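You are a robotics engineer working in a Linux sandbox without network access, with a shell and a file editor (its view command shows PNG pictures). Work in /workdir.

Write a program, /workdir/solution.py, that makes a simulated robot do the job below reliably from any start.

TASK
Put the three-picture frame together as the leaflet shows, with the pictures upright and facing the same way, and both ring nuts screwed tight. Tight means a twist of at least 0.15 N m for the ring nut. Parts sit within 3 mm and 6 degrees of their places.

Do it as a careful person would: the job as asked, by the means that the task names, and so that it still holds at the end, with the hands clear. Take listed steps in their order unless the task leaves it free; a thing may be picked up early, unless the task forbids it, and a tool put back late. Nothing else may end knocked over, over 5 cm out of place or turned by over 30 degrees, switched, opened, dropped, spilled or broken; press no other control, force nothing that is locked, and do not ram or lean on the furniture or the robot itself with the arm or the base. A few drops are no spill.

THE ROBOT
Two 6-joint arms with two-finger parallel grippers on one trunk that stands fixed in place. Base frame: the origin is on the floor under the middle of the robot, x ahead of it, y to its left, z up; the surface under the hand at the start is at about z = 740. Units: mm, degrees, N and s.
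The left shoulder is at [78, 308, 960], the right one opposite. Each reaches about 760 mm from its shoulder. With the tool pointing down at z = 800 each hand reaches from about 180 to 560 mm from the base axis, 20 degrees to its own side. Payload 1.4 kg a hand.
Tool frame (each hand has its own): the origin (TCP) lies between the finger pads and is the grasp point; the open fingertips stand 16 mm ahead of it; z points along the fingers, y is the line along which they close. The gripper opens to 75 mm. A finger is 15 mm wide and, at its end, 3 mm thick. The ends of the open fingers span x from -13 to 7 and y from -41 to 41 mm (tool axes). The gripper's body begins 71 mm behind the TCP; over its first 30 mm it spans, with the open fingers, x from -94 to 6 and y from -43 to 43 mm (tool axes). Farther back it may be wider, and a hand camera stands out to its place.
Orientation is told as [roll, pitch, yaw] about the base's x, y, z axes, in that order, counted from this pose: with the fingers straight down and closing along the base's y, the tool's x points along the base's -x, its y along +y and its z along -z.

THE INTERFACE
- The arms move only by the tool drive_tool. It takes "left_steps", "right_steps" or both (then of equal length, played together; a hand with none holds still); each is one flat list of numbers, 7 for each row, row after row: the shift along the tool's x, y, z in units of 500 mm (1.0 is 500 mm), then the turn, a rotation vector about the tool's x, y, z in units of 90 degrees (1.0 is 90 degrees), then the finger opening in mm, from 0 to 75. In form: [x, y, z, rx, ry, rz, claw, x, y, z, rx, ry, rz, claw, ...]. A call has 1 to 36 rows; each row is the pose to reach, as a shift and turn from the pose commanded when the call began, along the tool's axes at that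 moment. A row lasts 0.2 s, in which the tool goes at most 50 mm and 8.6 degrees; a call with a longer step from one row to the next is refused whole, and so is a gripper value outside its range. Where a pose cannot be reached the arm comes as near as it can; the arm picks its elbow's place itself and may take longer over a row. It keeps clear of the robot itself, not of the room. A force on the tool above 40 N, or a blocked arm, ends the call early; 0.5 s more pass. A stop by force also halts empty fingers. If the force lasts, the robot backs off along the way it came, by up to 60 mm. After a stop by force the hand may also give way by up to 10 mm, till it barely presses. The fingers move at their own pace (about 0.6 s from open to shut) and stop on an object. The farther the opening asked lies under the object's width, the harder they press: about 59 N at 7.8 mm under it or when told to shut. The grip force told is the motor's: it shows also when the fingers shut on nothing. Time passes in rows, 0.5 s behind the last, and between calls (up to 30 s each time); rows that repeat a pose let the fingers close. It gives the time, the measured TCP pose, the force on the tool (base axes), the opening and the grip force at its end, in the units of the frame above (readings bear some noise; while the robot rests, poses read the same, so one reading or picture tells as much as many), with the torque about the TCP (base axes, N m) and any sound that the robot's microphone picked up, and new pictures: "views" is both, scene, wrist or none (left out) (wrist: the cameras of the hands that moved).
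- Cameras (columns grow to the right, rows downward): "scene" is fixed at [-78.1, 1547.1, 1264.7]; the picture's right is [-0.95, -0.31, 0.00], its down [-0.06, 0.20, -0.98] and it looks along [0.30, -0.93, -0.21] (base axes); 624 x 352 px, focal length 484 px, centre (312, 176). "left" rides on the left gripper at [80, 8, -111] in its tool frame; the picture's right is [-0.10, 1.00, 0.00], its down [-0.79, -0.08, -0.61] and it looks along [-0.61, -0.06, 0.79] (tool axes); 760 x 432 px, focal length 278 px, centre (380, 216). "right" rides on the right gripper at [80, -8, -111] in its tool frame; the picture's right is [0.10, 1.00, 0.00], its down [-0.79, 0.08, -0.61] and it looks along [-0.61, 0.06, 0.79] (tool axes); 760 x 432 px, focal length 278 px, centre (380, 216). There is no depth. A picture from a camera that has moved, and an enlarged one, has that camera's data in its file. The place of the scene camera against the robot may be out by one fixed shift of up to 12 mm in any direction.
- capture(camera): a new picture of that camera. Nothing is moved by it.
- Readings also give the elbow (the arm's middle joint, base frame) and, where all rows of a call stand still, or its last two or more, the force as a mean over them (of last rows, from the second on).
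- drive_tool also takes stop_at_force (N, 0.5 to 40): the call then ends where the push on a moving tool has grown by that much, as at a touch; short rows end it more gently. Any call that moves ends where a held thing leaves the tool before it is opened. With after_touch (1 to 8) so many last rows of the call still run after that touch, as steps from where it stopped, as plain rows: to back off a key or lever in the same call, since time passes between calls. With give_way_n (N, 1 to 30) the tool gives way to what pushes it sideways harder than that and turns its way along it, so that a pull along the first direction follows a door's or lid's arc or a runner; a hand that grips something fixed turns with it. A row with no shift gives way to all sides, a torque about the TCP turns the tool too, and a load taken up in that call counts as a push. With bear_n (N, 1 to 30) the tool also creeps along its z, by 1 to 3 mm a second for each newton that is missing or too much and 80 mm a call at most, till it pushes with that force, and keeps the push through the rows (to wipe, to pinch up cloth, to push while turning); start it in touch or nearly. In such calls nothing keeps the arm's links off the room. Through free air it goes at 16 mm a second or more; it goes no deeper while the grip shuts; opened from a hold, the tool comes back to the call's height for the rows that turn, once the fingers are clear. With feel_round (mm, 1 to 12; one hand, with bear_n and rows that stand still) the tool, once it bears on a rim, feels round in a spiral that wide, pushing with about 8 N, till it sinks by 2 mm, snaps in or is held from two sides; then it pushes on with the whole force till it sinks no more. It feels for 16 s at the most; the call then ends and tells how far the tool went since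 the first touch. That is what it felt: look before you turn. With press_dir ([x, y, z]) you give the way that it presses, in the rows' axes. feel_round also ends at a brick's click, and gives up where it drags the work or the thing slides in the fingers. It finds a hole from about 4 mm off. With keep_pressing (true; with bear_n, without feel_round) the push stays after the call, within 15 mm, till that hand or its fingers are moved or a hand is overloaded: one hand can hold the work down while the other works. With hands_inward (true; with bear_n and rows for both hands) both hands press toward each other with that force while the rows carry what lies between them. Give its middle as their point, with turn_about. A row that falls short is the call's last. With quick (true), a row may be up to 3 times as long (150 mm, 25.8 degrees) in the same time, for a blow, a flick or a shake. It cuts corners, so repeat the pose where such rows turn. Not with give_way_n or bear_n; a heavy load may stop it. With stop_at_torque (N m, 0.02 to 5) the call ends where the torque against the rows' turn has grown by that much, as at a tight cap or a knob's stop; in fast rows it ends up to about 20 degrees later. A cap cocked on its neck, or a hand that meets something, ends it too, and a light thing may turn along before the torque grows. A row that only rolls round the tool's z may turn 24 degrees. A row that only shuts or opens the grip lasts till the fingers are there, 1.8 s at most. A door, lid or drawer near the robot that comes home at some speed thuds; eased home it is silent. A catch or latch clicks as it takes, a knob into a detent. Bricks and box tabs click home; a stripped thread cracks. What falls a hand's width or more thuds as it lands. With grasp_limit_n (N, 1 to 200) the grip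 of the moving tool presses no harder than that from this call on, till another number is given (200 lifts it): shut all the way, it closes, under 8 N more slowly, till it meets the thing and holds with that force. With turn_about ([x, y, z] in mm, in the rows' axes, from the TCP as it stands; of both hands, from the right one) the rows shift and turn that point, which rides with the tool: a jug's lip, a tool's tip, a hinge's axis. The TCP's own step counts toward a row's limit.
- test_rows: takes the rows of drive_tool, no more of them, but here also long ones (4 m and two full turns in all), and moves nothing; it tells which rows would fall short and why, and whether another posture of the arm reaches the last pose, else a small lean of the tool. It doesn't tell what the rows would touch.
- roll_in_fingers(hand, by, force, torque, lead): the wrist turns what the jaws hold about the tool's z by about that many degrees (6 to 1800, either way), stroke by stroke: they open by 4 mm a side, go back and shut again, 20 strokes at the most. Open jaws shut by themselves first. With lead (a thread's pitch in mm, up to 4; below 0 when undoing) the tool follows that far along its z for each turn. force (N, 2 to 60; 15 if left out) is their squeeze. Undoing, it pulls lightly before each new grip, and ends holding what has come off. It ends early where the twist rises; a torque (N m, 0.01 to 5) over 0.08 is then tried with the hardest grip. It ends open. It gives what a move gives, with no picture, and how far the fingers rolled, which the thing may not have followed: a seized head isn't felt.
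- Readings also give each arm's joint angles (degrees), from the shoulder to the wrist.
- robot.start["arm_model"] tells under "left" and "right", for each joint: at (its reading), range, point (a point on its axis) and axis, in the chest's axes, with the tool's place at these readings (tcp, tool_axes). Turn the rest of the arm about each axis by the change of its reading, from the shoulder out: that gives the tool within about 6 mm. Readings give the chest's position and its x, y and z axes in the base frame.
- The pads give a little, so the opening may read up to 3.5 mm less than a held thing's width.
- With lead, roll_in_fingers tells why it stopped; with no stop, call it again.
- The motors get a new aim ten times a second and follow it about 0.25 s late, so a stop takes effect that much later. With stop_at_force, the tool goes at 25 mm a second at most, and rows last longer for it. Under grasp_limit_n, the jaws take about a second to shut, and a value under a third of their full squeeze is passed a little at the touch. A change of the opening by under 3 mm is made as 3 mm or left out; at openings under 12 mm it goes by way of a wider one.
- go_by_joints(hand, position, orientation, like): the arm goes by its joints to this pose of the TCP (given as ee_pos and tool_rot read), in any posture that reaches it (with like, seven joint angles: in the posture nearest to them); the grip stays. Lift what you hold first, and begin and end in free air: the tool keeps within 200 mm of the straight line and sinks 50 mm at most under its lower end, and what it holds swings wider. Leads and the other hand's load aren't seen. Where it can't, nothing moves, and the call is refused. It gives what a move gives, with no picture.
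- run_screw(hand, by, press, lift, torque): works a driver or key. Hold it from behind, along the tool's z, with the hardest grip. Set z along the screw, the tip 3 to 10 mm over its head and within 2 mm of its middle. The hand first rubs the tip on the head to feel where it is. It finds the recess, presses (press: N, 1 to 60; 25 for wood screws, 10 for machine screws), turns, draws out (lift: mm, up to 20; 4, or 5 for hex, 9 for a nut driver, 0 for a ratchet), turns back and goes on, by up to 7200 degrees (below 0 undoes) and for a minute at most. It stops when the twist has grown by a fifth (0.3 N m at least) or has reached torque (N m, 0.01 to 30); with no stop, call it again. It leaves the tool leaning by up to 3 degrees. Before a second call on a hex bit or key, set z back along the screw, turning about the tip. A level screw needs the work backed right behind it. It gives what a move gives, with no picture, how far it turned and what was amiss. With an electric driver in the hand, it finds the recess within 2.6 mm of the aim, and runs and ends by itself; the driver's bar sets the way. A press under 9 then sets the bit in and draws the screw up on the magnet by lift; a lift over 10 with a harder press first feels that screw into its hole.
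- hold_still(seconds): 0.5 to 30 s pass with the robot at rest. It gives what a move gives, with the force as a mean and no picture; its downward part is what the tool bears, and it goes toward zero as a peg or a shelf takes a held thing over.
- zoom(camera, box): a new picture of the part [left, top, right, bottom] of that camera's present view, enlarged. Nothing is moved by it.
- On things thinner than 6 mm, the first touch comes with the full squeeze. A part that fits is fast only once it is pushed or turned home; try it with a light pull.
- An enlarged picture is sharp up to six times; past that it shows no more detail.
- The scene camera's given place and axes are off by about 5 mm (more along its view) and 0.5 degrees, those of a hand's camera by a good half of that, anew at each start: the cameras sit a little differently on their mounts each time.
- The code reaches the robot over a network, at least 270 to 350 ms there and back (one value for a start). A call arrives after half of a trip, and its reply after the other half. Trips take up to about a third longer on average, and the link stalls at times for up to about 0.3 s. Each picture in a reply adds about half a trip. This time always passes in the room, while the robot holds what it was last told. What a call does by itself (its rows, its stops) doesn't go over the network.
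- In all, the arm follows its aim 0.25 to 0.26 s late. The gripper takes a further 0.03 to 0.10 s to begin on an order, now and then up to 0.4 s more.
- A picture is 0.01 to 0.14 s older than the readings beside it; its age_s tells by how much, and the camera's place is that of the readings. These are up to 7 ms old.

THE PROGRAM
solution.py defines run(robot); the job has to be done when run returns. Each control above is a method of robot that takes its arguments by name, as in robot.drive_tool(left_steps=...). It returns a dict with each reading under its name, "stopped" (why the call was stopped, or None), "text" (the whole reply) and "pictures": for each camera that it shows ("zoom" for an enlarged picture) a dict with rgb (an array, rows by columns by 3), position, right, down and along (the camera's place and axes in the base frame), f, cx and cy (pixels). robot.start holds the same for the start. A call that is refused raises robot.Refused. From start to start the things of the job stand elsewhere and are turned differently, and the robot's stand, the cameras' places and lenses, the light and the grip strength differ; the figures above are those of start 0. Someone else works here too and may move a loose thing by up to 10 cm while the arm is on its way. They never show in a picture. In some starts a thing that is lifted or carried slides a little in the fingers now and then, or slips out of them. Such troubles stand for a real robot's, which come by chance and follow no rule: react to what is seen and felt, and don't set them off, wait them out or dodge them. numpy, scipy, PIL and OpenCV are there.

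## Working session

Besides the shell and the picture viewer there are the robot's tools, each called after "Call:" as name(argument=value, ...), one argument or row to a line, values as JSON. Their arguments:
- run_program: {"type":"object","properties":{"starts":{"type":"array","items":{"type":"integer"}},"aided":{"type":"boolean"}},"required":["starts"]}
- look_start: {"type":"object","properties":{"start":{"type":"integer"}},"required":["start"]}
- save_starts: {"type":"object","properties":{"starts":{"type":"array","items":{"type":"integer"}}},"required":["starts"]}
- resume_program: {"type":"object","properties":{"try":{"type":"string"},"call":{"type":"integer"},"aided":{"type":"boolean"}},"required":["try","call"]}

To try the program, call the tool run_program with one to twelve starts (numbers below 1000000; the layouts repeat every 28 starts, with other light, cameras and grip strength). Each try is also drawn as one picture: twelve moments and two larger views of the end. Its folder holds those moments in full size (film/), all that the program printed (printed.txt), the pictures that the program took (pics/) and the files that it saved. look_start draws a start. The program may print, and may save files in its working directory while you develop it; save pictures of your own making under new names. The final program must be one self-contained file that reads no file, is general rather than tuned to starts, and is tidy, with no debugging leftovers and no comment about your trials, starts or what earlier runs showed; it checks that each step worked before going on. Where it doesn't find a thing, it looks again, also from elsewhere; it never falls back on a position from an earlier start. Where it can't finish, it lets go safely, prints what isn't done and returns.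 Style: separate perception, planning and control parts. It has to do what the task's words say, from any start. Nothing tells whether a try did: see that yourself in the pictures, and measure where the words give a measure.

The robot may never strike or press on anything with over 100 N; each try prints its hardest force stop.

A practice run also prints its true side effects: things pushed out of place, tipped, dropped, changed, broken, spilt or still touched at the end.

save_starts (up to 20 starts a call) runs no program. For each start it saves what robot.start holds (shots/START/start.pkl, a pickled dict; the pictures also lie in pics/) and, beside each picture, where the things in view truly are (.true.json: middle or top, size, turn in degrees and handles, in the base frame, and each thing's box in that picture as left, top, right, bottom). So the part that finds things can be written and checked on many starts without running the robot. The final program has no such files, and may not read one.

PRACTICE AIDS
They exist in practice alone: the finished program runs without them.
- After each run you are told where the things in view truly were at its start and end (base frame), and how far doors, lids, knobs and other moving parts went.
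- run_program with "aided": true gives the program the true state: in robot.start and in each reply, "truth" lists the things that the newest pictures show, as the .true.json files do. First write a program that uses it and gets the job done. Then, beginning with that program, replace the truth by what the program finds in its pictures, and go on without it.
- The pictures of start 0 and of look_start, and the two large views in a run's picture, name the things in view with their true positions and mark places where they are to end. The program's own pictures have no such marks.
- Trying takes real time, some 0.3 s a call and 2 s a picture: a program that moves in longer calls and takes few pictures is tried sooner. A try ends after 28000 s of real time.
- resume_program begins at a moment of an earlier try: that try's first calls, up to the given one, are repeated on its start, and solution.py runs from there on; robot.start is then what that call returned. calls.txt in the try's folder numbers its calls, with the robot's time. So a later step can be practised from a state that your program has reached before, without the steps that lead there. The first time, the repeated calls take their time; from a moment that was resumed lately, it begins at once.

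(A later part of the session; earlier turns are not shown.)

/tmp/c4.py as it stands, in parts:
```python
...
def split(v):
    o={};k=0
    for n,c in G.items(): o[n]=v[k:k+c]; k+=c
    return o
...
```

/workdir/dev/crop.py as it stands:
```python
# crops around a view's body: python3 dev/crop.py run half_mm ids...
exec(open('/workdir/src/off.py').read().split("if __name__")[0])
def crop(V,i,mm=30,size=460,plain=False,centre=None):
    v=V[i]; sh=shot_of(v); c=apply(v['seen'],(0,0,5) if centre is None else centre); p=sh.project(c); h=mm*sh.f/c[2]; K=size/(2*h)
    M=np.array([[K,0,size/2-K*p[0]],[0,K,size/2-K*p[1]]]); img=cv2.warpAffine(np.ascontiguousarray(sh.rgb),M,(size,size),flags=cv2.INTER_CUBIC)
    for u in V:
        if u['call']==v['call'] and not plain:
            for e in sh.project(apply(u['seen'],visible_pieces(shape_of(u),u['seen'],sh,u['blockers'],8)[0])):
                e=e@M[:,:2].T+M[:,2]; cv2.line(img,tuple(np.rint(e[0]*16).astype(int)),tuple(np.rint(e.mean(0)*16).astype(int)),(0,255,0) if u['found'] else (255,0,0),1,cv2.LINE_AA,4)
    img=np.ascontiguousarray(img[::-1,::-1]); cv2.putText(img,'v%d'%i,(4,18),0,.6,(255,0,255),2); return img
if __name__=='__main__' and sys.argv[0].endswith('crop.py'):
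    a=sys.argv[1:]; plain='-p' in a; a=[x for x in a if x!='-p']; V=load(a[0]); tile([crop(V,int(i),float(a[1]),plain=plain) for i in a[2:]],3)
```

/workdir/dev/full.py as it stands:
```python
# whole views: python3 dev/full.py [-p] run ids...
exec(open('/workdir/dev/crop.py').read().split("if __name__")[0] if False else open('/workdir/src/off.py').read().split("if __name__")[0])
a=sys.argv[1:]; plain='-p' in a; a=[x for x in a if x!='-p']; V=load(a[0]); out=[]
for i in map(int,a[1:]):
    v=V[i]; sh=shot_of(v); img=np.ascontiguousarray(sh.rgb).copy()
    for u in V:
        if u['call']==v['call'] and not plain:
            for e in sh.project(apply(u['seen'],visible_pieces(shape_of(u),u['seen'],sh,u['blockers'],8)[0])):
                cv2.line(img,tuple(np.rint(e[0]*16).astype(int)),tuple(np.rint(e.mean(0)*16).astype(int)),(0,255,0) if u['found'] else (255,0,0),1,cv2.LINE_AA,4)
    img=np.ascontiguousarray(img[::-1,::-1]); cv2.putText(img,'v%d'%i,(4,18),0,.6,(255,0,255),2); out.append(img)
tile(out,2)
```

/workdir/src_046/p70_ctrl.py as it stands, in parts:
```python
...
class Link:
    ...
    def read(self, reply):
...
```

```bash
cd /workdir && cat > /tmp/s.py <<'P'
import glob,re,numpy as np
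num=lambda s:[float(x) for x in re.findall(r'-?\d+\.\d+',s)]
for d in sorted(glob.glob('runs/04[67]_start*')+glob.glob('runs/03[789]_start*')):
    L=open(d+'/notes.txt').read().split('\n'); out=[]; cur=None
    for l in L:
        if l.startswith('take picture'):
            cur=dict(side=l.split()[2][0],yaw=[],w=[],pecks=0,first=None,width=num(l)[-1]); out.append(cur)
        elif l.startswith('card in') or l.startswith('DONE'): cur=None
        elif cur is not None:
            m=re.match(r'  v\d+ (.) picture z\S+ sup \S+ \d+  \[(.*?)\]',l)
            if m and cur['pecks']==0: cur['yaw' if m.group(1)==cur['side'] else 'w'].append(num(m.group(2))[5])
            if 'PECK' in l: cur['pecks']+=1
            if 'grooves' in l and cur['first'] is None: cur['first']=(num(l)[2],num(l)[5])
    print(d[5:].ljust(13),' | '.join('%d %5.1f %5.1f (%4.1f %4.1f)'%(c['pecks'],np.mean(c['yaw'][1:]),np.mean(c['w'] or [0]),*c['first']) for c in out if c['first']))
P
python3 /tmp/s.py; grep -n -B14 -A6 'take picture' runs/047_start86/notes.txt | sed -n 22,46p | cut -c1-150
```

```text
037_start29   1  -0.2   0.1 (-2.9 -3.0) | 3   0.1  -0.0 (-3.3 -4.9) | 1  -0.3  -0.2 (-3.2 -4.2)
037_start31   1   0.1   0.0 (-5.3 -7.0) | 2  -0.0   0.0 ( 0.2 -0.5) | 1   0.0  -0.4 (-3.5 -4.4)
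037_start40   2  -0.2   0.2 (-0.4 -0.2) | 1  -0.0  -0.0 (-4.8 -6.4) | 1  -0.4  -0.2 (-6.3 -6.5)
037_start42   1  -0.1  -0.0 (-4.6 -5.8) | 1   0.2   0.2 (-4.6 -5.7) | 1  -0.1  -0.1 (-3.6 -5.1)
037_start43   1  -0.1  -0.0 (-5.8 -7.3) | 2   0.1   0.1 (-5.8 -7.1) | 1   0.0  -0.1 (-3.1 -4.7)
037_start44   1  -0.2  -0.1 (-3.4 -4.3) | 1   0.0   0.1 (-2.9 -4.2) | 1  -0.1  -0.1 (-5.6 -6.2)
037_start46   1  -0.1   0.2 (-2.0 -2.4) | 1  -0.0  -0.1 (-2.4 -3.4) | 1  -0.1   0.1 (-5.7 -6.4)
037_start47   1   0.0   0.5 (-5.7 -5.0) | 1  -0.1  -0.2 (-1.8 -2.6) | 1  -0.2  -0.2 (-3.8 -5.8)
038_start56   1   0.1  -0.0 (-3.2 -4.1) | 1  -0.5   0.7 (-5.0 -5.4) | 1   0.1  -0.1 (-5.8 -7.0)
038_start58   1  -0.0  -0.2 (-3.8 -5.3) | 1   0.0  -0.1 (-5.2 -6.8) | 1   0.1  -0.1 (-5.1 -6.2)
038_start60   1  -0.2   0.1 (-4.5 -4.8) | 1  -0.4   0.6 (-5.9 -6.2) | 1  -0.2  -0.2 (-5.8 -6.8)
038_start62   2  -0.2  -0.1 (-0.6 -1.6) | 1   0.2   0.0 (-2.1 -3.1) | 1  -0.1  -0.3 (-3.6 -4.6)
038_start63   1  -0.2   0.4 (-4.6 -4.8) | 1   0.0   0.0 (-2.4 -3.2) | 1  -0.2   0.1 (-4.2 -5.0)
038_start67   3   0.1  -0.0 (-1.1 -2.5) | 1  -0.1  -0.2 (-3.7 -5.1) | 1   0.1   0.2 (-6.6 -7.4)
038_start69   1  -0.1  -0.1 (-2.0 -2.3) | 2  -0.1  -0.1 (-0.1 -1.4) | 1  -0.2  -0.2 (-3.6 -4.1)
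038_start73   2  -0.3   0.1 (-1.2 -2.1) | 1  -0.3   0.6 (-3.3 -3.9) | 1  -0.1  -0.1 (-1.6 -1.7)
039_start33   1   0.0  -0.0 (-3.8 -4.7) | 1  -0.0   0.1 (-3.7 -4.8) | 1  -0.0  -0.0 (-5.6 -6.7)
039_start35   1  -0.2   0.0 (-5.9 -6.2) | 1  -0.3   0.1 (-3.0 -3.4) | 1  -0.6  -0.4 (-1.8 -2.6)
039_start36   1  -0.1   0.1 (-4.3 -5.5) | 1  -0.2  -0.1 (-4.1 -5.7) | 1  -0.1   0.1 (-5.8 -6.3)
039_start37   4  -0.1  -0.0 (-3.0 -4.1) | 1  -0.1   0.1 (-4.6 -6.2) | 3  -0.5   1.2 (-1.0 -1.6)
039_start38   4   0.1  -0.0 ( 1.1  0.3) | 1   0.1  -0.1 (-3.8 -4.5) | 1  -0.0  -0.2 (-3.0 -4.3)
039_start39   1  -0.2   0.0 (-3.2 -3.8) | 2  -0.3  -0.0 (-3.2 -4.2) | 1  -0.1  -0.1 (-3.5 -4.2)
039_start91   1  -0.1   0.1 (-4.0 -4.3) | 1  -0.3  -0.0 (-2.4 -3.1) | 1  -0.3   0.1 (-3.3 -3.5)
039_start95   1  -0.0   0.1 (-2.9 -3.3) | 1   0.1   0.0 (-3.7 -5.2) | 2  -0.3   0.1 (-0.0 -0.0)
046_start103  1   0.3  -0.8 (-4.9 -3.2) | 1   0.0  -0.3 (-4.9 -6.8) | 1   0.1  -0.1 (-3.2 -4.5)
046_start85   1  -0.1   0.1 (-2.8 -3.0) | 1  -0.2  -0.0 (-1.6 -2.4) | 1  -0.2   0.1 (-3.9 -4.8)
046_start87   1  -0.0  -0.2 (-6.2 -7.8) | 1  -0.2  -0.0 (-2.8 -4.5) | 1   0.0  -0.1 (-3.0 -4.6)
046_start88   1  -0.0   0.2 (-2.1 -3.0) | 1  -0.1   0.0 (-3.0 -3.5) | 1  -0.1   0.0 (-4.5 -4.9)
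046_start90   2  -0.1  -0.4 (-0.6 -2.1) | 1   0.2  -0.2 (-6.0 -6.8) | 1  -0.2  -0.3 (-3.6 -4.9)
046_start96   1  -0.2   0.1 (-4.2 -4.3) | 2  -0.3   0.1 ( 1.8  1.5) | 1  -0.1  -0.2 (-7.8 -9.2)
046_start98   1  -0.1   0.1 (-2.5 -3.9) | 3   0.5   0.1 (-0.9 -2.1) | 1   0.0  -0.3 (-2.7 -4.2)
046_start99   1  -0.1   0.2 (-5.4 -6.7) | 1   0.1   0.1 (-5.4 -6.8) | 1   0.0  -0.3 (-3.0 -4.5)
047_start100  1  -0.2  -0.1 (-4.5 -5.7) | 1  -0.2  -0.2 (-4.7 -6.2) | 2  -0.4   0.6 (-0.8 -0.8)
047_start101  1   0.0  -0.1 (-3.4 -5.0) | 1  -0.4   0.6 (-4.6 -5.2) | 2  -0.0  -0.3 (-1.0 -1.6)
047_start102  1  -0.0  -0.1 (-2.2 -2.8) | 1  -0.4   0.0 (-3.7 -5.0) | 1  -0.3  -0.4 (-3.2 -4.5)
047_start84   1  -0.1  -0.1 (-3.5 -4.7) | 1  -0.1   0.2 (-3.3 -4.5) | 1  -0.0  -0.4 (-4.4 -5.3)
047_start86   1  -0.1  -0.2 (-1.3 -2.3) | 16  -2.2   0.1 (-1.1 -2.2) | 1   0.1  -0.0 (-5.8 -6.8)
047_start89   1  -0.0  -0.0 (-4.3 -5.7) | 1  -0.2  -0.0 (-2.6 -3.5) | 1  -0.1  -0.0 (-6.2 -7.5)
047_start92   1  -0.1   0.2 (-3.4 -4.0) | 1   0.0  -0.1 (-3.0 -4.5) | 1   0.0  -0.1 (-4.5 -6.0)
047_start93   1  -0.1   0.3 (-2.4 -2.6) | 1  -0.1   0.1 (-3.7 -4.6) | 1  -0.1   0.0 (-4.3 -6.2)
047_start94   1   0.1  -0.2 (-4.3 -6.0) | 1   0.2   0.0 (-5.8 -6.8) | 2  -0.1  -0.3 ( 0.1 -1.8)
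047_start97   1  -0.0  -0.1 (-3.1 -3.9) | 3  -0.1  -0.0 (-0.7 -1.8) | 1  -0.2   0.0 (-4.4 -5.2)
--
363-  v253 l picture z2.6 sup 0.82 9  [-0.43 -0.02 0.11 -0.06 0.37 -0.30] sd [0.40 1.00 0.70 0.30 0.30 0.30] 0.0s
364-  grooves [0.45 5.79 -16.87] [0.76 -5.17 -17.12] [-0.08 0.34] [0.06 0.33]
365-card in [1.33 0.29 58.98 -0.20 -0.61 -0.17]
366-  v254 r foot rail z4.5 sup 0.87 8  [0.02 0.11 0.45 0.06 -0.07 -0.03] sd [0.70 0.70 0.70 0.20 0.20 0.20] 0.1s
367-  v255 r post z4.5 sup 0.96 39  [0.65 0.20 -0.76 0.14 0.18 -0.17] sd [0.50 0.80 0.70 2.50 2.50 1.00] 0.3s
368-  v256 r post z4.5 sup 0.93 34  [0.61 -0.41 -0.87 -0.15 0.12 0.16] sd [0.40 0.40 0.60 2.50 2.50 1.00] 0.2s
369-  v257 r picture z4.5 sup 0.98 35  [0.22 -0.00 1.70 0.07 -0.90 0.13] sd [0.90 0.80 2.60 0.70 0.70 3.00] 0.1s
370-SETTLED picture True [0.52 0.00 0.97 -0.00 -0.68 0.07] None
371-DONE c283 t526 picture 1
372-move picture 0.01 right lean 25 70.00 [412.44 -48.01 830.74] True
373-  v258 r picture z3.0 sup 0.55 44 LOST [-0.79 0.92 2.64 -0.27 -0.04 0.78] sd [1.30 1.20 1.30 0.40 0.40 0.40] 0.2s
374-  v259 r picture z2.4 sup 0.59 40  [-1.50 0.22 0.14 -0.10 0.94 7.61] sd [3.30 3.20 3.30 3.00 3.00 3.00] 0.2s
375-  v260 r picture z3.1 sup 0.60 48  [1.86 -0.25 -0.78 0.04 -0.89 -0.13] sd [1.30 1.10 0.80 0.50 1.40 0.80] 0.2s
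376-  near [-0.46 -0.89 -1.82 -0.27 0.58 -0.17]
377:take picture right miss [-0.28 0.83 0.79 -0.46 -0.14 0.18] width 68.80
378-  v261 r picture z2.7 sup 0.55 59 LOST [-1.60 -0.53 -1.15 0.33 3.01 -1.46] sd [2.10 0.60 1.10 0.40 1.60 0.40] 0.2s
379-  v262 r picture z1.9 sup 0.62 51  [-2.35 -0.03 -1.42 0.80 3.86 -3.34] sd [10.40 1.30 4.20 1.10 8.20 1.10] 0.2s
380-  view [0.71 0.06 -0.70] [31.20 -252.04 -136.06] q [39.23 23.14 86.28 48.00 107.64 31.18]
381-  v263 l foot rail z1.0 sup 0.64 17  [-0.37 0.64 -0.96 0.09 0.10 -0.02] sd [1.60 1.40 1.40 0.30 0.30 0.30] 0.2s
382-  v264 l post z1.0 sup 0.75 14  [0.22 -0.39 0.08 0.11 -0.42 0.38] sd [0.80 0.90 1.00 0.30 0.40 0.60] 0.1s
383-  v265 l post z1.0 sup 0.66 20  [0.60 -1.71 -0.85 0.01 0.03 4.28] sd [0.50 0.90 0.90 0.20 0.30 1.00] 0.1s
--
1277-  v1001 r head rail z1.0 sup 0.00 0 LOST [0.00 0.00 0.00 0.00 0.00 0.00] sd [0.80 1.50 1.90 0.40 0.50 0.30] 0.0s
1278-  v1002 r tray z1.0 sup 0.97 33  [-2.54 2.77 -9.03 -1.62 -0.17 0.20] sd [1.40 1.20 1.40 0.30 0.30 0.40] 0.1s
```

```bash
cd /workdir && grep -n 'picture' runs/047_start86/notes.txt | grep 'D v\|R ' | head; python3 dev/full.py runs/047_start86 258 259 260 262
```

```text
34:D v31 r picture score 0.68  sup [0.84 0.84 0.83] 34 at 406,-500 tilt 0 dz -3 true 5
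35:D v32 r picture score 0.60  sup [0.85 0.84 0.82] 31 at 502,-482 tilt 0 dz -3 true 4
36:D v33 r picture score 0.35  sup [0.90 0.88 0.85] 30 at 301,-503 tilt 1 dz -3 true 5
102:R picture [1.12 -1.33 -0.04] yaw 0 tilt 0/0 small flower p 2
103:R picture [1.50 -0.59 -0.04] yaw 0 tilt 0/0 small fish pic -122
104:R picture [-0.10 -0.75 -0.04] yaw 0 tilt 0/0 small elephant 35
1248:D v972 r picture score 0.29  sup [0.88 0.85 0.82] 22 at 499,-497 tilt 1 dz -1 true 13
```

View /workdir/view/a.png

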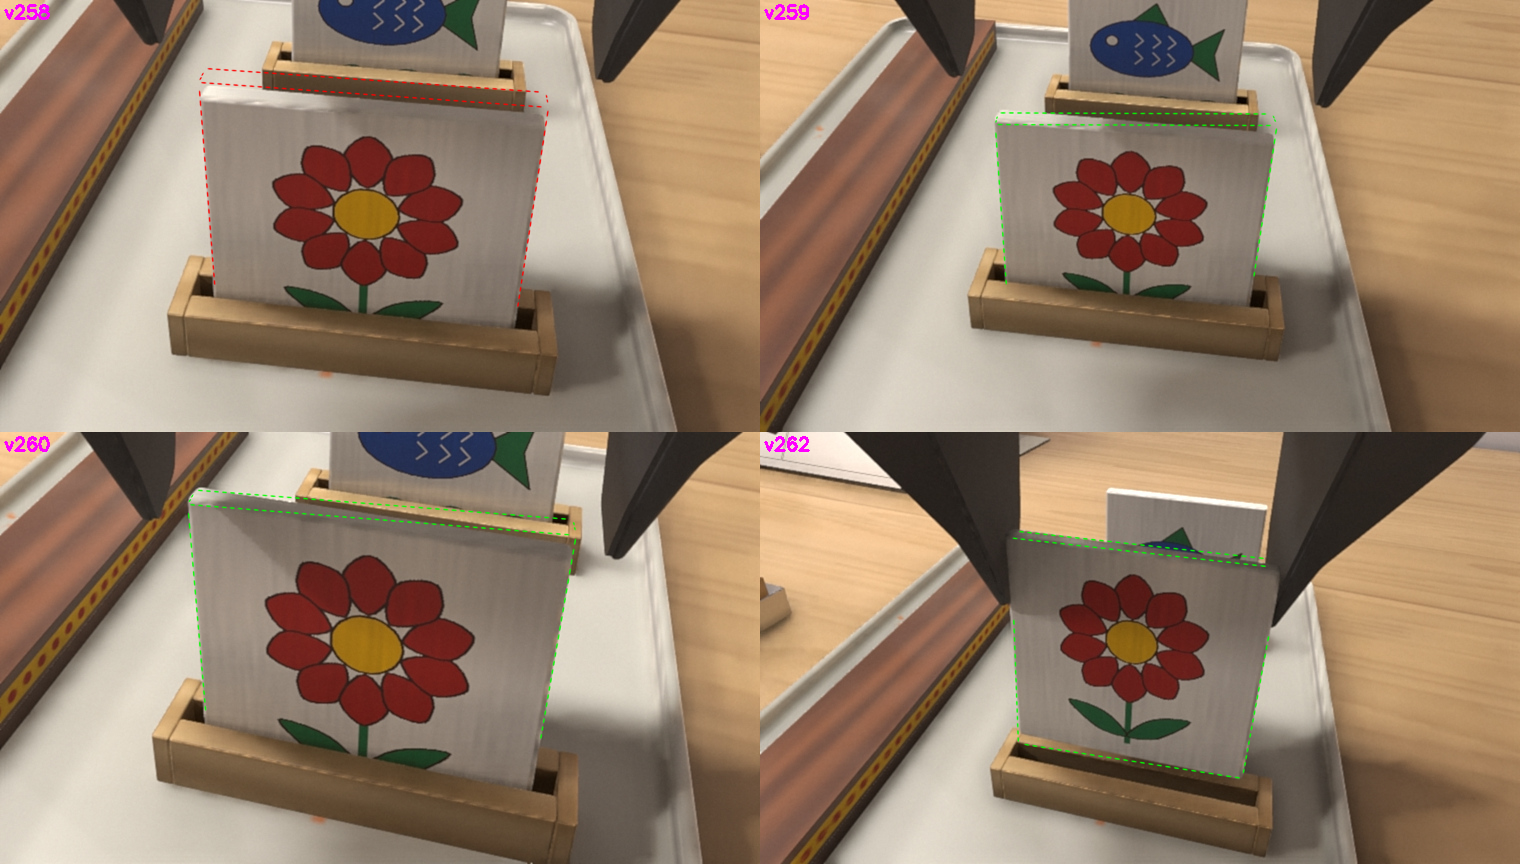

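```bash
cd /workdir && for d in 037_start29 037_start43 039_start37 039_start39 046_start98 047_start97 039_start38 038_start67; do echo == $d; awk '/take picture/{s=""; n=0} /PECK|grooves|mouth/{s=s $0 "\n"} /PECK/{n++} /card in/{if(n>1) printf "%s", s}' runs/$d/notes.txt | grep -v mouth | cut -c1-100; done
```

```text
== 037_start29
  PECK c325 [-0.33 -0.36 -3.49] [-0.52 -0.38 -5.15]
  grooves [-0.39 5.62 -3.34] [-0.18 -5.55 -4.91] [0.34 0.12] [0.27 -0.16]
  grooves [0.31 8.32 -13.91] [-0.28 -5.89 -13.73] [0.34 0.24] [-1.70 0.51]
  PECK c343 [1.89 1.09 0.65] [1.75 1.09 0.41]
  grooves [1.73 8.52 0.94] [1.21 -3.57 0.90] [0.38 0.16] [-0.21 0.63]
  PECK c359 [-0.02 -0.14 -4.94] [-0.22 -0.15 -5.74]
  grooves [-0.36 5.83 -5.09] [-0.02 -5.63 -5.80] [0.36 0.17] [0.17 0.11]
  grooves [0.79 6.12 -21.15] [-0.30 -5.52 -20.82] [0.35 0.25] [0.05 0.36]
== 037_start43
  PECK c330 [-0.02 -0.70 -5.66] [-0.00 -0.71 -6.98]
  grooves [-0.14 5.66 -5.77] [0.21 6.18 -7.09] [0.34 -0.24] [-0.05 -0.35]
  grooves [-0.11 8.65 -18.83] [0.41 5.63 -19.47] [0.30 -0.27] [-1.80 -0.42]
  PECK c361 [-0.64 -1.57 -3.68] [-0.59 -1.59 -5.20]
  grooves [0.01 5.80 -3.72] [0.25 5.50 -5.07] [0.37 -0.75] [0.25 -0.83]
  grooves [0.17 6.66 -19.39] [-1.03 5.15 -20.36] [0.24 -0.35] [-0.18 -0.50]
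== 039_start37
  PECK c239 [-0.28 -0.91 -2.62] [-0.45 -0.92 -3.75]
  grooves [0.08 5.24 -2.98] [-0.03 -6.49 -4.07] [0.25 -0.42] [-0.08 -0.48]
  grooves [-2.86 5.77 -23.49] [-3.22 -5.30 -23.62] [0.60 -0.05] [0.21 -0.02]
  PECK c273 [0.07 0.21 -1.16] [-0.20 0.19 -2.85]
  grooves [-0.17 5.52 -1.00] [0.03 -5.52 -2.70] [-0.05 -0.00] [0.05 -0.25]
  PECK c294 [-2.19 -1.84 -0.90] [-2.12 -1.86 -2.50]
  grooves [-1.47 4.34 -0.56] [-0.47 -6.84 -2.08] [0.03 -0.23] [0.06 -0.97]
  PECK c329 [1.53 0.48 -3.81] [1.27 0.45 -5.48]
  grooves [0.75 6.27 -3.64] [0.16 -5.17 -5.39] [0.06 0.08] [-0.05 0.00]
  grooves [0.12 7.62 -18.91] [0.19 -5.36 -19.19] [0.09 1.63] [-1.03 1.10]
  PECK c410 [-0.21 0.23 -1.12] [-0.48 0.23 -1.77]
  grooves [-0.15 -5.45 -1.03] [0.07 -5.21 -1.63] [-0.24 0.23] [0.12 -0.09]
  grooves [-2.24 -5.91 -7.92] [-0.75 -6.33 -8.23] [-1.05 6.13] [-1.65 7.54]
  PECK c445 [-0.39 -0.31 -3.21] [-0.69 -0.32 -4.79]
  grooves [-9.15 -9.08 -3.21] [13.10 -3.73 -4.87] [0.91 -0.06] [-0.11 -1.52]
  PECK c463 [-1.35 -1.12 -4.80] [-1.33 -1.14 -6.57]
  grooves [-0.54 -5.18 -4.52] [-0.26 -6.79 -6.11] [0.34 -1.23] [-0.25 -1.89]
  grooves [-0.74 -5.10 -17.95] [0.24 -6.01 -17.73] [-0.29 0.11] [-0.24 0.36]
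== 039_start39
  PECK c276 [-1.61 -1.38 -3.28] [-1.40 -1.39 -4.47]
  grooves [0.20 5.51 -3.17] [-0.14 -6.82 -4.25] [1.00 -1.14] [0.22 -1.01]
  grooves [-0.30 8.30 -16.10] [-0.38 -5.39 -16.22] [0.49 0.24] [-1.15 0.01]
  PECK c299 [0.38 -0.69 -1.27] [0.51 -0.70 -2.14]
  grooves [0.18 6.03 -1.24] [0.25 -5.75 -2.01] [0.69 0.25] [0.25 0.02]
  grooves [0.34 6.49 -16.14] [0.58 -5.48 -17.00] [0.58 0.33] [0.07 0.10]
== 046_start98
  PECK c245 [0.04 -0.47 -1.15] [-0.07 -0.48 -2.41]
  grooves [0.65 -5.49 -0.94] [0.52 5.98 -2.13] [0.51 0.28] [0.24 0.31]
  PECK c271 [0.40 -0.59 -0.98] [0.40 -0.60 -2.04]
  grooves [-0.49 -5.56 -0.83] [-0.32 5.94 -1.74] [0.72 0.10] [0.44 0.24]
  PECK c292 [-0.42 -0.13 -2.91] [-0.39 -0.14 -3.58]
  grooves [0.50 -5.85 -3.48] [0.63 5.91 -4.02] [0.78 -0.02] [0.34 0.20]
  grooves [-0.48 -7.54 -20.62] [-0.15 5.34 -20.26] [0.66 0.19] [-0.53 0.47]
== 047_start97
  PECK c309 [1.75 1.30 -0.61] [1.60 1.29 -1.48]
  grooves [5.30 -6.90 -0.67] [-6.05 -7.36 -1.82] [0.60 4.47] [-1.65 4.67]
  PECK c321 [0.98 0.86 1.35] [0.61 0.86 0.62]
  grooves [-7.18 -7.60 1.39] [5.97 -4.36 0.87] [0.19 0.21] [-0.25 0.73]
  PECK c337 [-0.04 0.06 -2.04] [-0.04 0.05 -2.85]
  grooves [0.26 -6.05 -2.15] [0.16 -5.54 -3.05] [0.27 0.13] [0.03 0.22]
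  grooves [-0.80 -5.66 -23.73] [0.26 -6.36 -24.04] [0.60 -0.95] [0.09 -0.43]
== 039_start38
  PECK c220 [1.28 0.44 0.87] [1.25 0.44 0.23]
  grooves [-0.73 -5.91 1.05] [0.88 -5.23 0.35] [-0.02 0.19] [-0.02 0.04]
  PECK c238 [0.14 0.21 0.07] [0.43 0.21 -0.55]
  grooves [0.74 -5.63 -0.18] [-0.39 -5.73 -0.91] [-0.01 0.34] [-0.16 0.15]
  PECK c258 [-0.53 -0.09 -0.94] [-0.30 -0.09 -1.87]
  grooves [0.72 -5.63 -0.59] [-0.56 -5.65 -1.61] [-0.08 0.17] [-0.17 0.04]
  PECK c271 [0.22 -1.36 -3.82] [-0.01 -1.38 -5.12]
  grooves [0.16 -5.31 -3.62] [-0.02 -6.68 -4.87] [0.29 0.37] [-0.26 -0.11]
  grooves [-0.18 -5.54 -18.40] [0.50 -5.72 -18.40] [-0.15 0.74] [-0.19 0.15]
== 038_start67
  PECK c246 [-0.52 0.06 -0.91] [-0.65 0.05 -2.26]
  grooves [0.99 -5.58 -1.12] [-0.30 -5.74 -2.51] [-0.01 0.29] [-0.12 -0.12]
  PECK c261 [-0.52 -0.09 -1.25] [-0.69 -0.11 -2.58]
  grooves [0.71 -5.40 -1.38] [-0.18 -5.80 -2.75] [-0.04 0.27] [-0.06 -0.32]
  PECK c270 [-0.90 -0.67 -3.44] [-0.81 -0.68 -4.81]
  grooves [0.30 -5.26 -3.23] [-0.12 -5.96 -4.57] [0.02 -0.02] [-0.01 -0.36]
  grooves [-0.59 -6.51 -16.14] [0.20 -5.22 -16.52] [0.04 0.23] [-0.33 0.30]
```

```bash
cd /workdir && sed -n 258,340p src/p90_job.py; sed -n 144,158p src/p80_skills.py
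```

```text
        """Posts stand loosely in their sockets; one that is touched may lean."""
        upright = next(shift(0, y, -SOCKET_DEPTH) for y in SOCKETS if self.at(POST, y) is post)
        self.world.put(post, upright @ turn(2, 0 if post.place[0, 0] > 0 else 180), spread(0.25, 0.25, 0.1, 2.5, 2.5, 1.0), self.foot)

    def set_card(self):
        """Leads the nearest picture into the grooves where the leaflet has it, and lets it slide home."""
        card = min(self.part(CARD), key=lambda card: card.pose[0, 3])
        wanting = [name for name, y in PICTURE_PLACES.items() if not self.at(CARD, y)]
        y = PICTURE_PLACES[min(wanting, key=lambda name: abs(wrap(card.hue - ART_HUES[name])))]
        foot, top, posts = self.foot, POST_HEIGHT - SOCKET_DEPTH, [self.at(POST, s) for s in SOCKETS if abs(s - y) < 45]
        move = self.fetch(card, card_grips(), [foot.pose @ shift(0, y, np.array([top - 22, top + 12]))])
        corners = np.array([(0, -35, 0), (0, 35, 0)], float)

        def in_grooves(depth):
            for post in posts:
                self.sway(post)
            look()
            gaps = []
            for post in posts:
                edge = apply(inv(post.pose) @ card.pose, [(0, 35 * np.sign(post.place[1, 3] - y), z) for z in (0, 70)])
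                gaps.append(edge[0] + (edge[1] - edge[0]) * (POST_HEIGHT - edge[0, 2]) / (edge[1, 2] - edge[0, 2]))
                gaps[-1][2] = edge[0, 2] - POST_HEIGHT
            note('  grooves', *gaps, *[offset(foot.pose, p.pose @ turn(2, 0 if p.place[0, 0] > 0 else 180))[3:5] for p in posts])
            return np.all(np.abs(gaps)[:, :2] < (2.5, 8.2)) and np.max(np.array(gaps)[:, 2]) < -depth

        self.carry(card, foot.pose @ shift(0, y, top + 24))
        look = self.watch(card, shift(y=y), [((-10, y - 50, top - 30), (10, y + 50, top + 70))], [foot, *posts])
        for tries in range(8):
            look()
            a, b = (apply(inv(foot.pose) @ post.pose, (0, 0, POST_HEIGHT)) for post in posts)
            mouth = shift(*(a + b)[:2] / 2, top) @ turn(2, np.degrees(np.arctan2(a[0] - b[0], b[1] - a[1])))
            note('  mouth', a, b)
            self.peck(card, foot, mouth, corners, look, (0.5, 0.4), 4.5, tries)
            if in_grooves(1.0):
                self.lower(card, foot, [shift(0, y, top - 19)])
                if in_grooves(8.0):
                    break
            self.lower(card, foot, [shift(0, y, top + 20)], pace=8)
        else:
            raise Trouble("the picture does not go into the grooves")
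        note('card in', offset(foot.pose @ shift(0, y, 0), card.pose))
        for post in posts:
            self.sway(post)
        self.release(card, move.grip.opening)

    def set_head(self):
        foot, head = self.foot, self.part(HEAD)[0]
        move = self.fetch(head, head_grips(), [foot.pose @ shift(z=np.array([70, 120])) @ turn(2, yaw) for yaw in (0, 180)], self.spots(head))
        hand, facing = move.hand, turn(2, 0 if (inv(foot.pose) @ move.place)[0, 0] > 0 else 180)
        side, holes = -SENSE[hand.side], np.array([(0, -ROD, 0), (0, ROD, 0)])

        def heights():
            self.bumped(hand)
            look()
            note('  ends', *(apply(inv(foot.pose) @ head.pose @ facing, holes) - holes))
            return apply(inv(foot.pose) @ head.pose, holes)[:, 2]

        self.carry(head, foot.pose @ shift(z=ROD_TOP + 25) @ facing)
        self.check_hold(head)
        look = self.watch(head, shift(z=HEAD_SEAT) @ facing, [((-17, y - 25, 0), (17, y + 25, 125)) for y in (-125, 125)],
                          [foot], [(1, 0.7 * side, -0.5), (-0.35, side, -0.6)])
        self.world.loosen(head, spread(0, 12, 0, 0, 0, 0))
        look()
        for tries in range(8):
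            self.peck(head, foot, shift(z=ROD_TOP) @ facing, holes, look, (0.9, 0.7), 9, tries)
            top = heights().max()
            if top < ROD_TOP - 1.7:
                break
            self.lower(head, foot, [shift(z=ROD_TOP + 20) @ facing], pace=8)
        else:
            raise Trouble("the head rail does not go onto the rods")
        for level, stroke in ((89, (92, 82)), (HEAD_SEAT + 1.7, (82, 65))):
            for dx, dy in ((0, 0), (-2, 0), (2, 0), (0, 3), (0, -3), (-2, 3), (-2, -3), (2, 3), (2, -3)):
                if top > level:
                    self.lower(head, foot, [shift(dx, dy, z) @ facing for z in stroke])
                    top = heights().max()
            if top > level:
                raise Trouble("the head rail does not go down onto the posts")
        self.release(head, move.grip.opening)

    def set_nut(self, y):
        """Slips a nut over the tip of a rod, as far as the thread, where it stays by itself."""
        foot, top = self.foot, shift(0, y, ROD_TOP)

    def put_down(self, thing, place, opening):
        hand = thing.carrier
        self.carry(thing, shift(z=20) @ place)
        with suppress(Trouble):
            self.check_hold(thing)
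        for depth in (5, 9, 13):
            self.arms[hand].glide(shift(z=-depth) @ place @ inv(thing.place), pace=4, learn=0)
            note('put down', depth, thing.pose[:3, 3] - place[:3, 3])
            if thing.pose[2, 3] - place[2, 3] > 2.5 - depth:
                break
        self.let_go(thing, opening)

    def fetch(self, thing, grips, goals, spots=()):
        """Gets a thing into a hand in such a way that it can be brought to one of the goals."""
```

```bash
cd /workdir && W=140 ./nt 047_start101 | awk '/DONE/{s=""} {s=s $0 "\n"} /TROUBLE/{printf "%s", s; s=""}' | grep -v '^D v\|ORIENT\|  aim\|level' | head -70; W=140 ./nt 047_start100 | awk '/DONE/{s=""} {s=s $0 "\n"} /TROUBLE/{printf "%s", s; s=""}' | grep -v 'ORIENT\|  aim\|level\|D v.* \(tray\|leaflet\)' | head -50
```

```text
DONE c56 t113 finding the parts
move post 0.49 left lean 40 17.90 [467.94 -59.60 767.06] True
  near [0.31 0.03 0.62 0.04 -0.24 0.04]
take post left miss [-1.83 -0.22 0.56 0.01 -0.26 0.22] width 17.00
  view [0.73 0.02 -0.68] [43.96 277.87 -63.24] q [49.12 55.73 46.37 52.73 118.94 44.26]
  PECK c76 [-1.10 2.02 -1.78]
    corner (np.float64(2.0), np.float64(2.0), np.float64(-4.284694712002685)) [0.58 0.68 -0.89] [6.07 6.17 -0.16] [-6.40 7.90 -0.60]
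    corner (np.float64(2.0), np.float64(2.0), -8, 3) [1.17 0.55 -0.46] [3.19 3.54 -0.10] [4.20 -5.60 3.20]
    corner (0, 0, -13, 0) [1.25 -0.04 -1.33] [0.32 -0.45 -0.26] [2.50 -4.00 4.40]
  seen [0.75 -0.64 9.09 0.40 -0.43 -0.46]
  PECK c89 [-0.95 0.51 -1.55]
    corner (np.float64(2.0), np.float64(2.0), np.float64(-4.051066545943657)) [0.98 1.62 -0.65] [6.40 6.25 -0.61] [-8.00 10.50 -1.00]
    corner (np.float64(2.0), np.float64(2.0), -8, 3) [1.36 1.80 0.02] [3.21 3.43 -0.47] [3.10 -6.70 2.80]
    corner (0, 0, -13, 0) [0.85 0.55 -1.02] [0.07 -0.17 -0.19] [2.60 -2.70 5.50]
  seen [0.96 -0.87 9.37 0.12 -0.30 -0.33]
  PECK c110 [-0.35 1.13 0.76]
    corner (np.float64(2.0), np.float64(2.0), np.float64(-1.7370630599198198)) [3.74 3.93 2.11] [5.78 5.63 -0.50] [-8.70 10.30 -1.30]
  seen [4.35 -4.48 15.08 5.69 5.59 -0.52]
  PECK c121 [0.13 -0.09 -0.95]
    corner (np.float64(2.0), np.float64(2.0), np.float64(-3.447642684946166)) [2.02 1.89 0.33] [6.20 6.12 -0.68] [-6.40 7.70 -0.70]
    corner (np.float64(2.0), np.float64(2.0), -8, 3) [5.35 4.90 0.68] [2.43 2.36 -0.21] [5.10 -6.50 2.60]
    corner (0, 0, -13, 0) [5.57 4.95 0.53] [-1.05 -0.89 -0.26] [2.10 -2.20 3.10]
  seen [5.52 -5.50 10.26 -0.98 -0.88 -0.41]
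  PECK c136 [-0.37 0.38 -0.02]
    corner (np.float64(2.0), np.float64(2.0), np.float64(-2.518242853972796)) [1.34 2.25 0.46] [5.83 6.13 -0.70] [-6.30 6.90 -1.40]
    corner (np.float64(2.0), np.float64(2.0), -8, 3) [3.80 4.20 -0.34] [2.58 2.70 -0.24] [4.50 -6.50 2.80]
    corner (0, 0, -13, 0) [4.19 3.86 -0.10] [-1.00 -0.57 -0.22] [1.70 -2.50 4.30]
  seen [4.70 -4.27 10.16 -1.02 -0.85 -0.09]
TROUBLE c142 the post does not go into its socket
DONE c444 t718 picture 3
move head rail 0.31 right lean 35 34.00 [469.13 -20.14 846.91] True
  near [1.10 -2.76 -0.36 -0.19 0.48 -0.06]
take head rail right miss [-6.09 -1.17 -7.96 0.14 -0.51 -0.28]
TROUBLE c452 the fingers do not get around the head rail
DONE c573 t1096 running down the right ring nut
D v562 l ring nut score 0.80  sup [0.84 0.84 0.84] 51 at 637,205 tilt 1 dz -4 true 10
move ring nut 1.35 left lean 133 16.00 [364.27 -201.35 751.22] False
  near [-0.94 2.05 -0.99 0.26 -0.22 -0.31]
take ring nut left miss [0.31 1.56 -1.24 -0.28 0.07 0.29] width 0.00
TROUBLE c584 the ring nut is not in the fingers
D v586 l ring nut score 0.61  sup [0.81 0.60 0.58] 38 at 670,184 tilt 11 dz -9 true 12
D v616 l ring nut score 0.84  sup [0.88 0.88 0.88] 51 at 679,199 tilt 11 dz -3 true 8
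move ring nut 1.91 left lean 134 17.88 [363.43 -201.46 751.26] False
  near [1.23 -2.85 -0.59 0.36 0.03 -0.29]
take ring nut left miss [-0.52 0.82 -2.25 -0.27 -0.27 -0.12] width 0.00
TROUBLE c616 the ring nut is not in the fingers
D v640 l ring nut score 0.52  sup [0.78 0.78 0.77] 37 at 688,184 tilt 10 dz -10 true 11
D v670 l ring nut score 0.83  sup [0.89 0.89 0.89] 50 at 697,199 tilt 11 dz -2 true 9
   drag 0 left inf 2.61 0.00 20.11
   drag 0 right inf 2.61 0.00 20.11
   drag 30 left inf 1.68 0.00 20.11
   drag 30 right inf 1.68 0.00 20.11
   drag 60 left 1.48 1.19 0.00 47.90
   drag 60 right inf 1.19 0.00 20.11
   drag 90 left 0.73 0.91 0.00 47.90
   drag 90 right inf 0.91 0.00 20.11
   drag 120 left 0.72 0.45 0.00 47.90
   drag 120 right inf 0.45 0.00 20.11
   drag 150 left 0.71 0.40 0.00 47.90
   drag 150 right inf 0.40 0.00 20.11
   drag 180 left 0.71 0.42 0.00 47.90
   drag 180 right inf 0.42 0.00 20.11
   drag 210 left 0.71 0.44 0.00 47.90
   drag 210 right inf 0.44 0.00 20.11
   drag 240 left 0.76 0.66 0.00 44.99
   drag 240 right inf 0.66 0.00 20.11
   drag 270 left 1.09 1.35 0.00 46.11
   drag 270 right inf 1.35 0.00 20.11
   drag 300 left 3.14 2.79 0.00 46.11
   drag 300 right inf 2.79 0.00 20.11
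   drag 330 left inf inf 0.00 20.11
   drag 330 right inf inf 0.00 20.11
  hook 22 [-0.06 1.05 22.64]
  hook 16 [-2.28 1.48 13.50]
  hook -1.00 [2.05 -0.04 1.35]
  dragged [-47.63 27.50 0.00] [-43.86 26.33 0.27]
D v678 l ring nut score 0.64  sup [0.83 0.83 0.83] 51 at 652,226 tilt 32 dz -1 true 10
move ring nut 1.99 left lean 134 16.00 [363.22 -201.44 751.28] False
  near [0.07 -1.53 3.32 1.13 0.03 -0.76]
take ring nut left miss [1.03 4.21 -1.08 -0.45 -0.09 0.31] width 0.00
TROUBLE c662 the ring nut is not in the fingers
```

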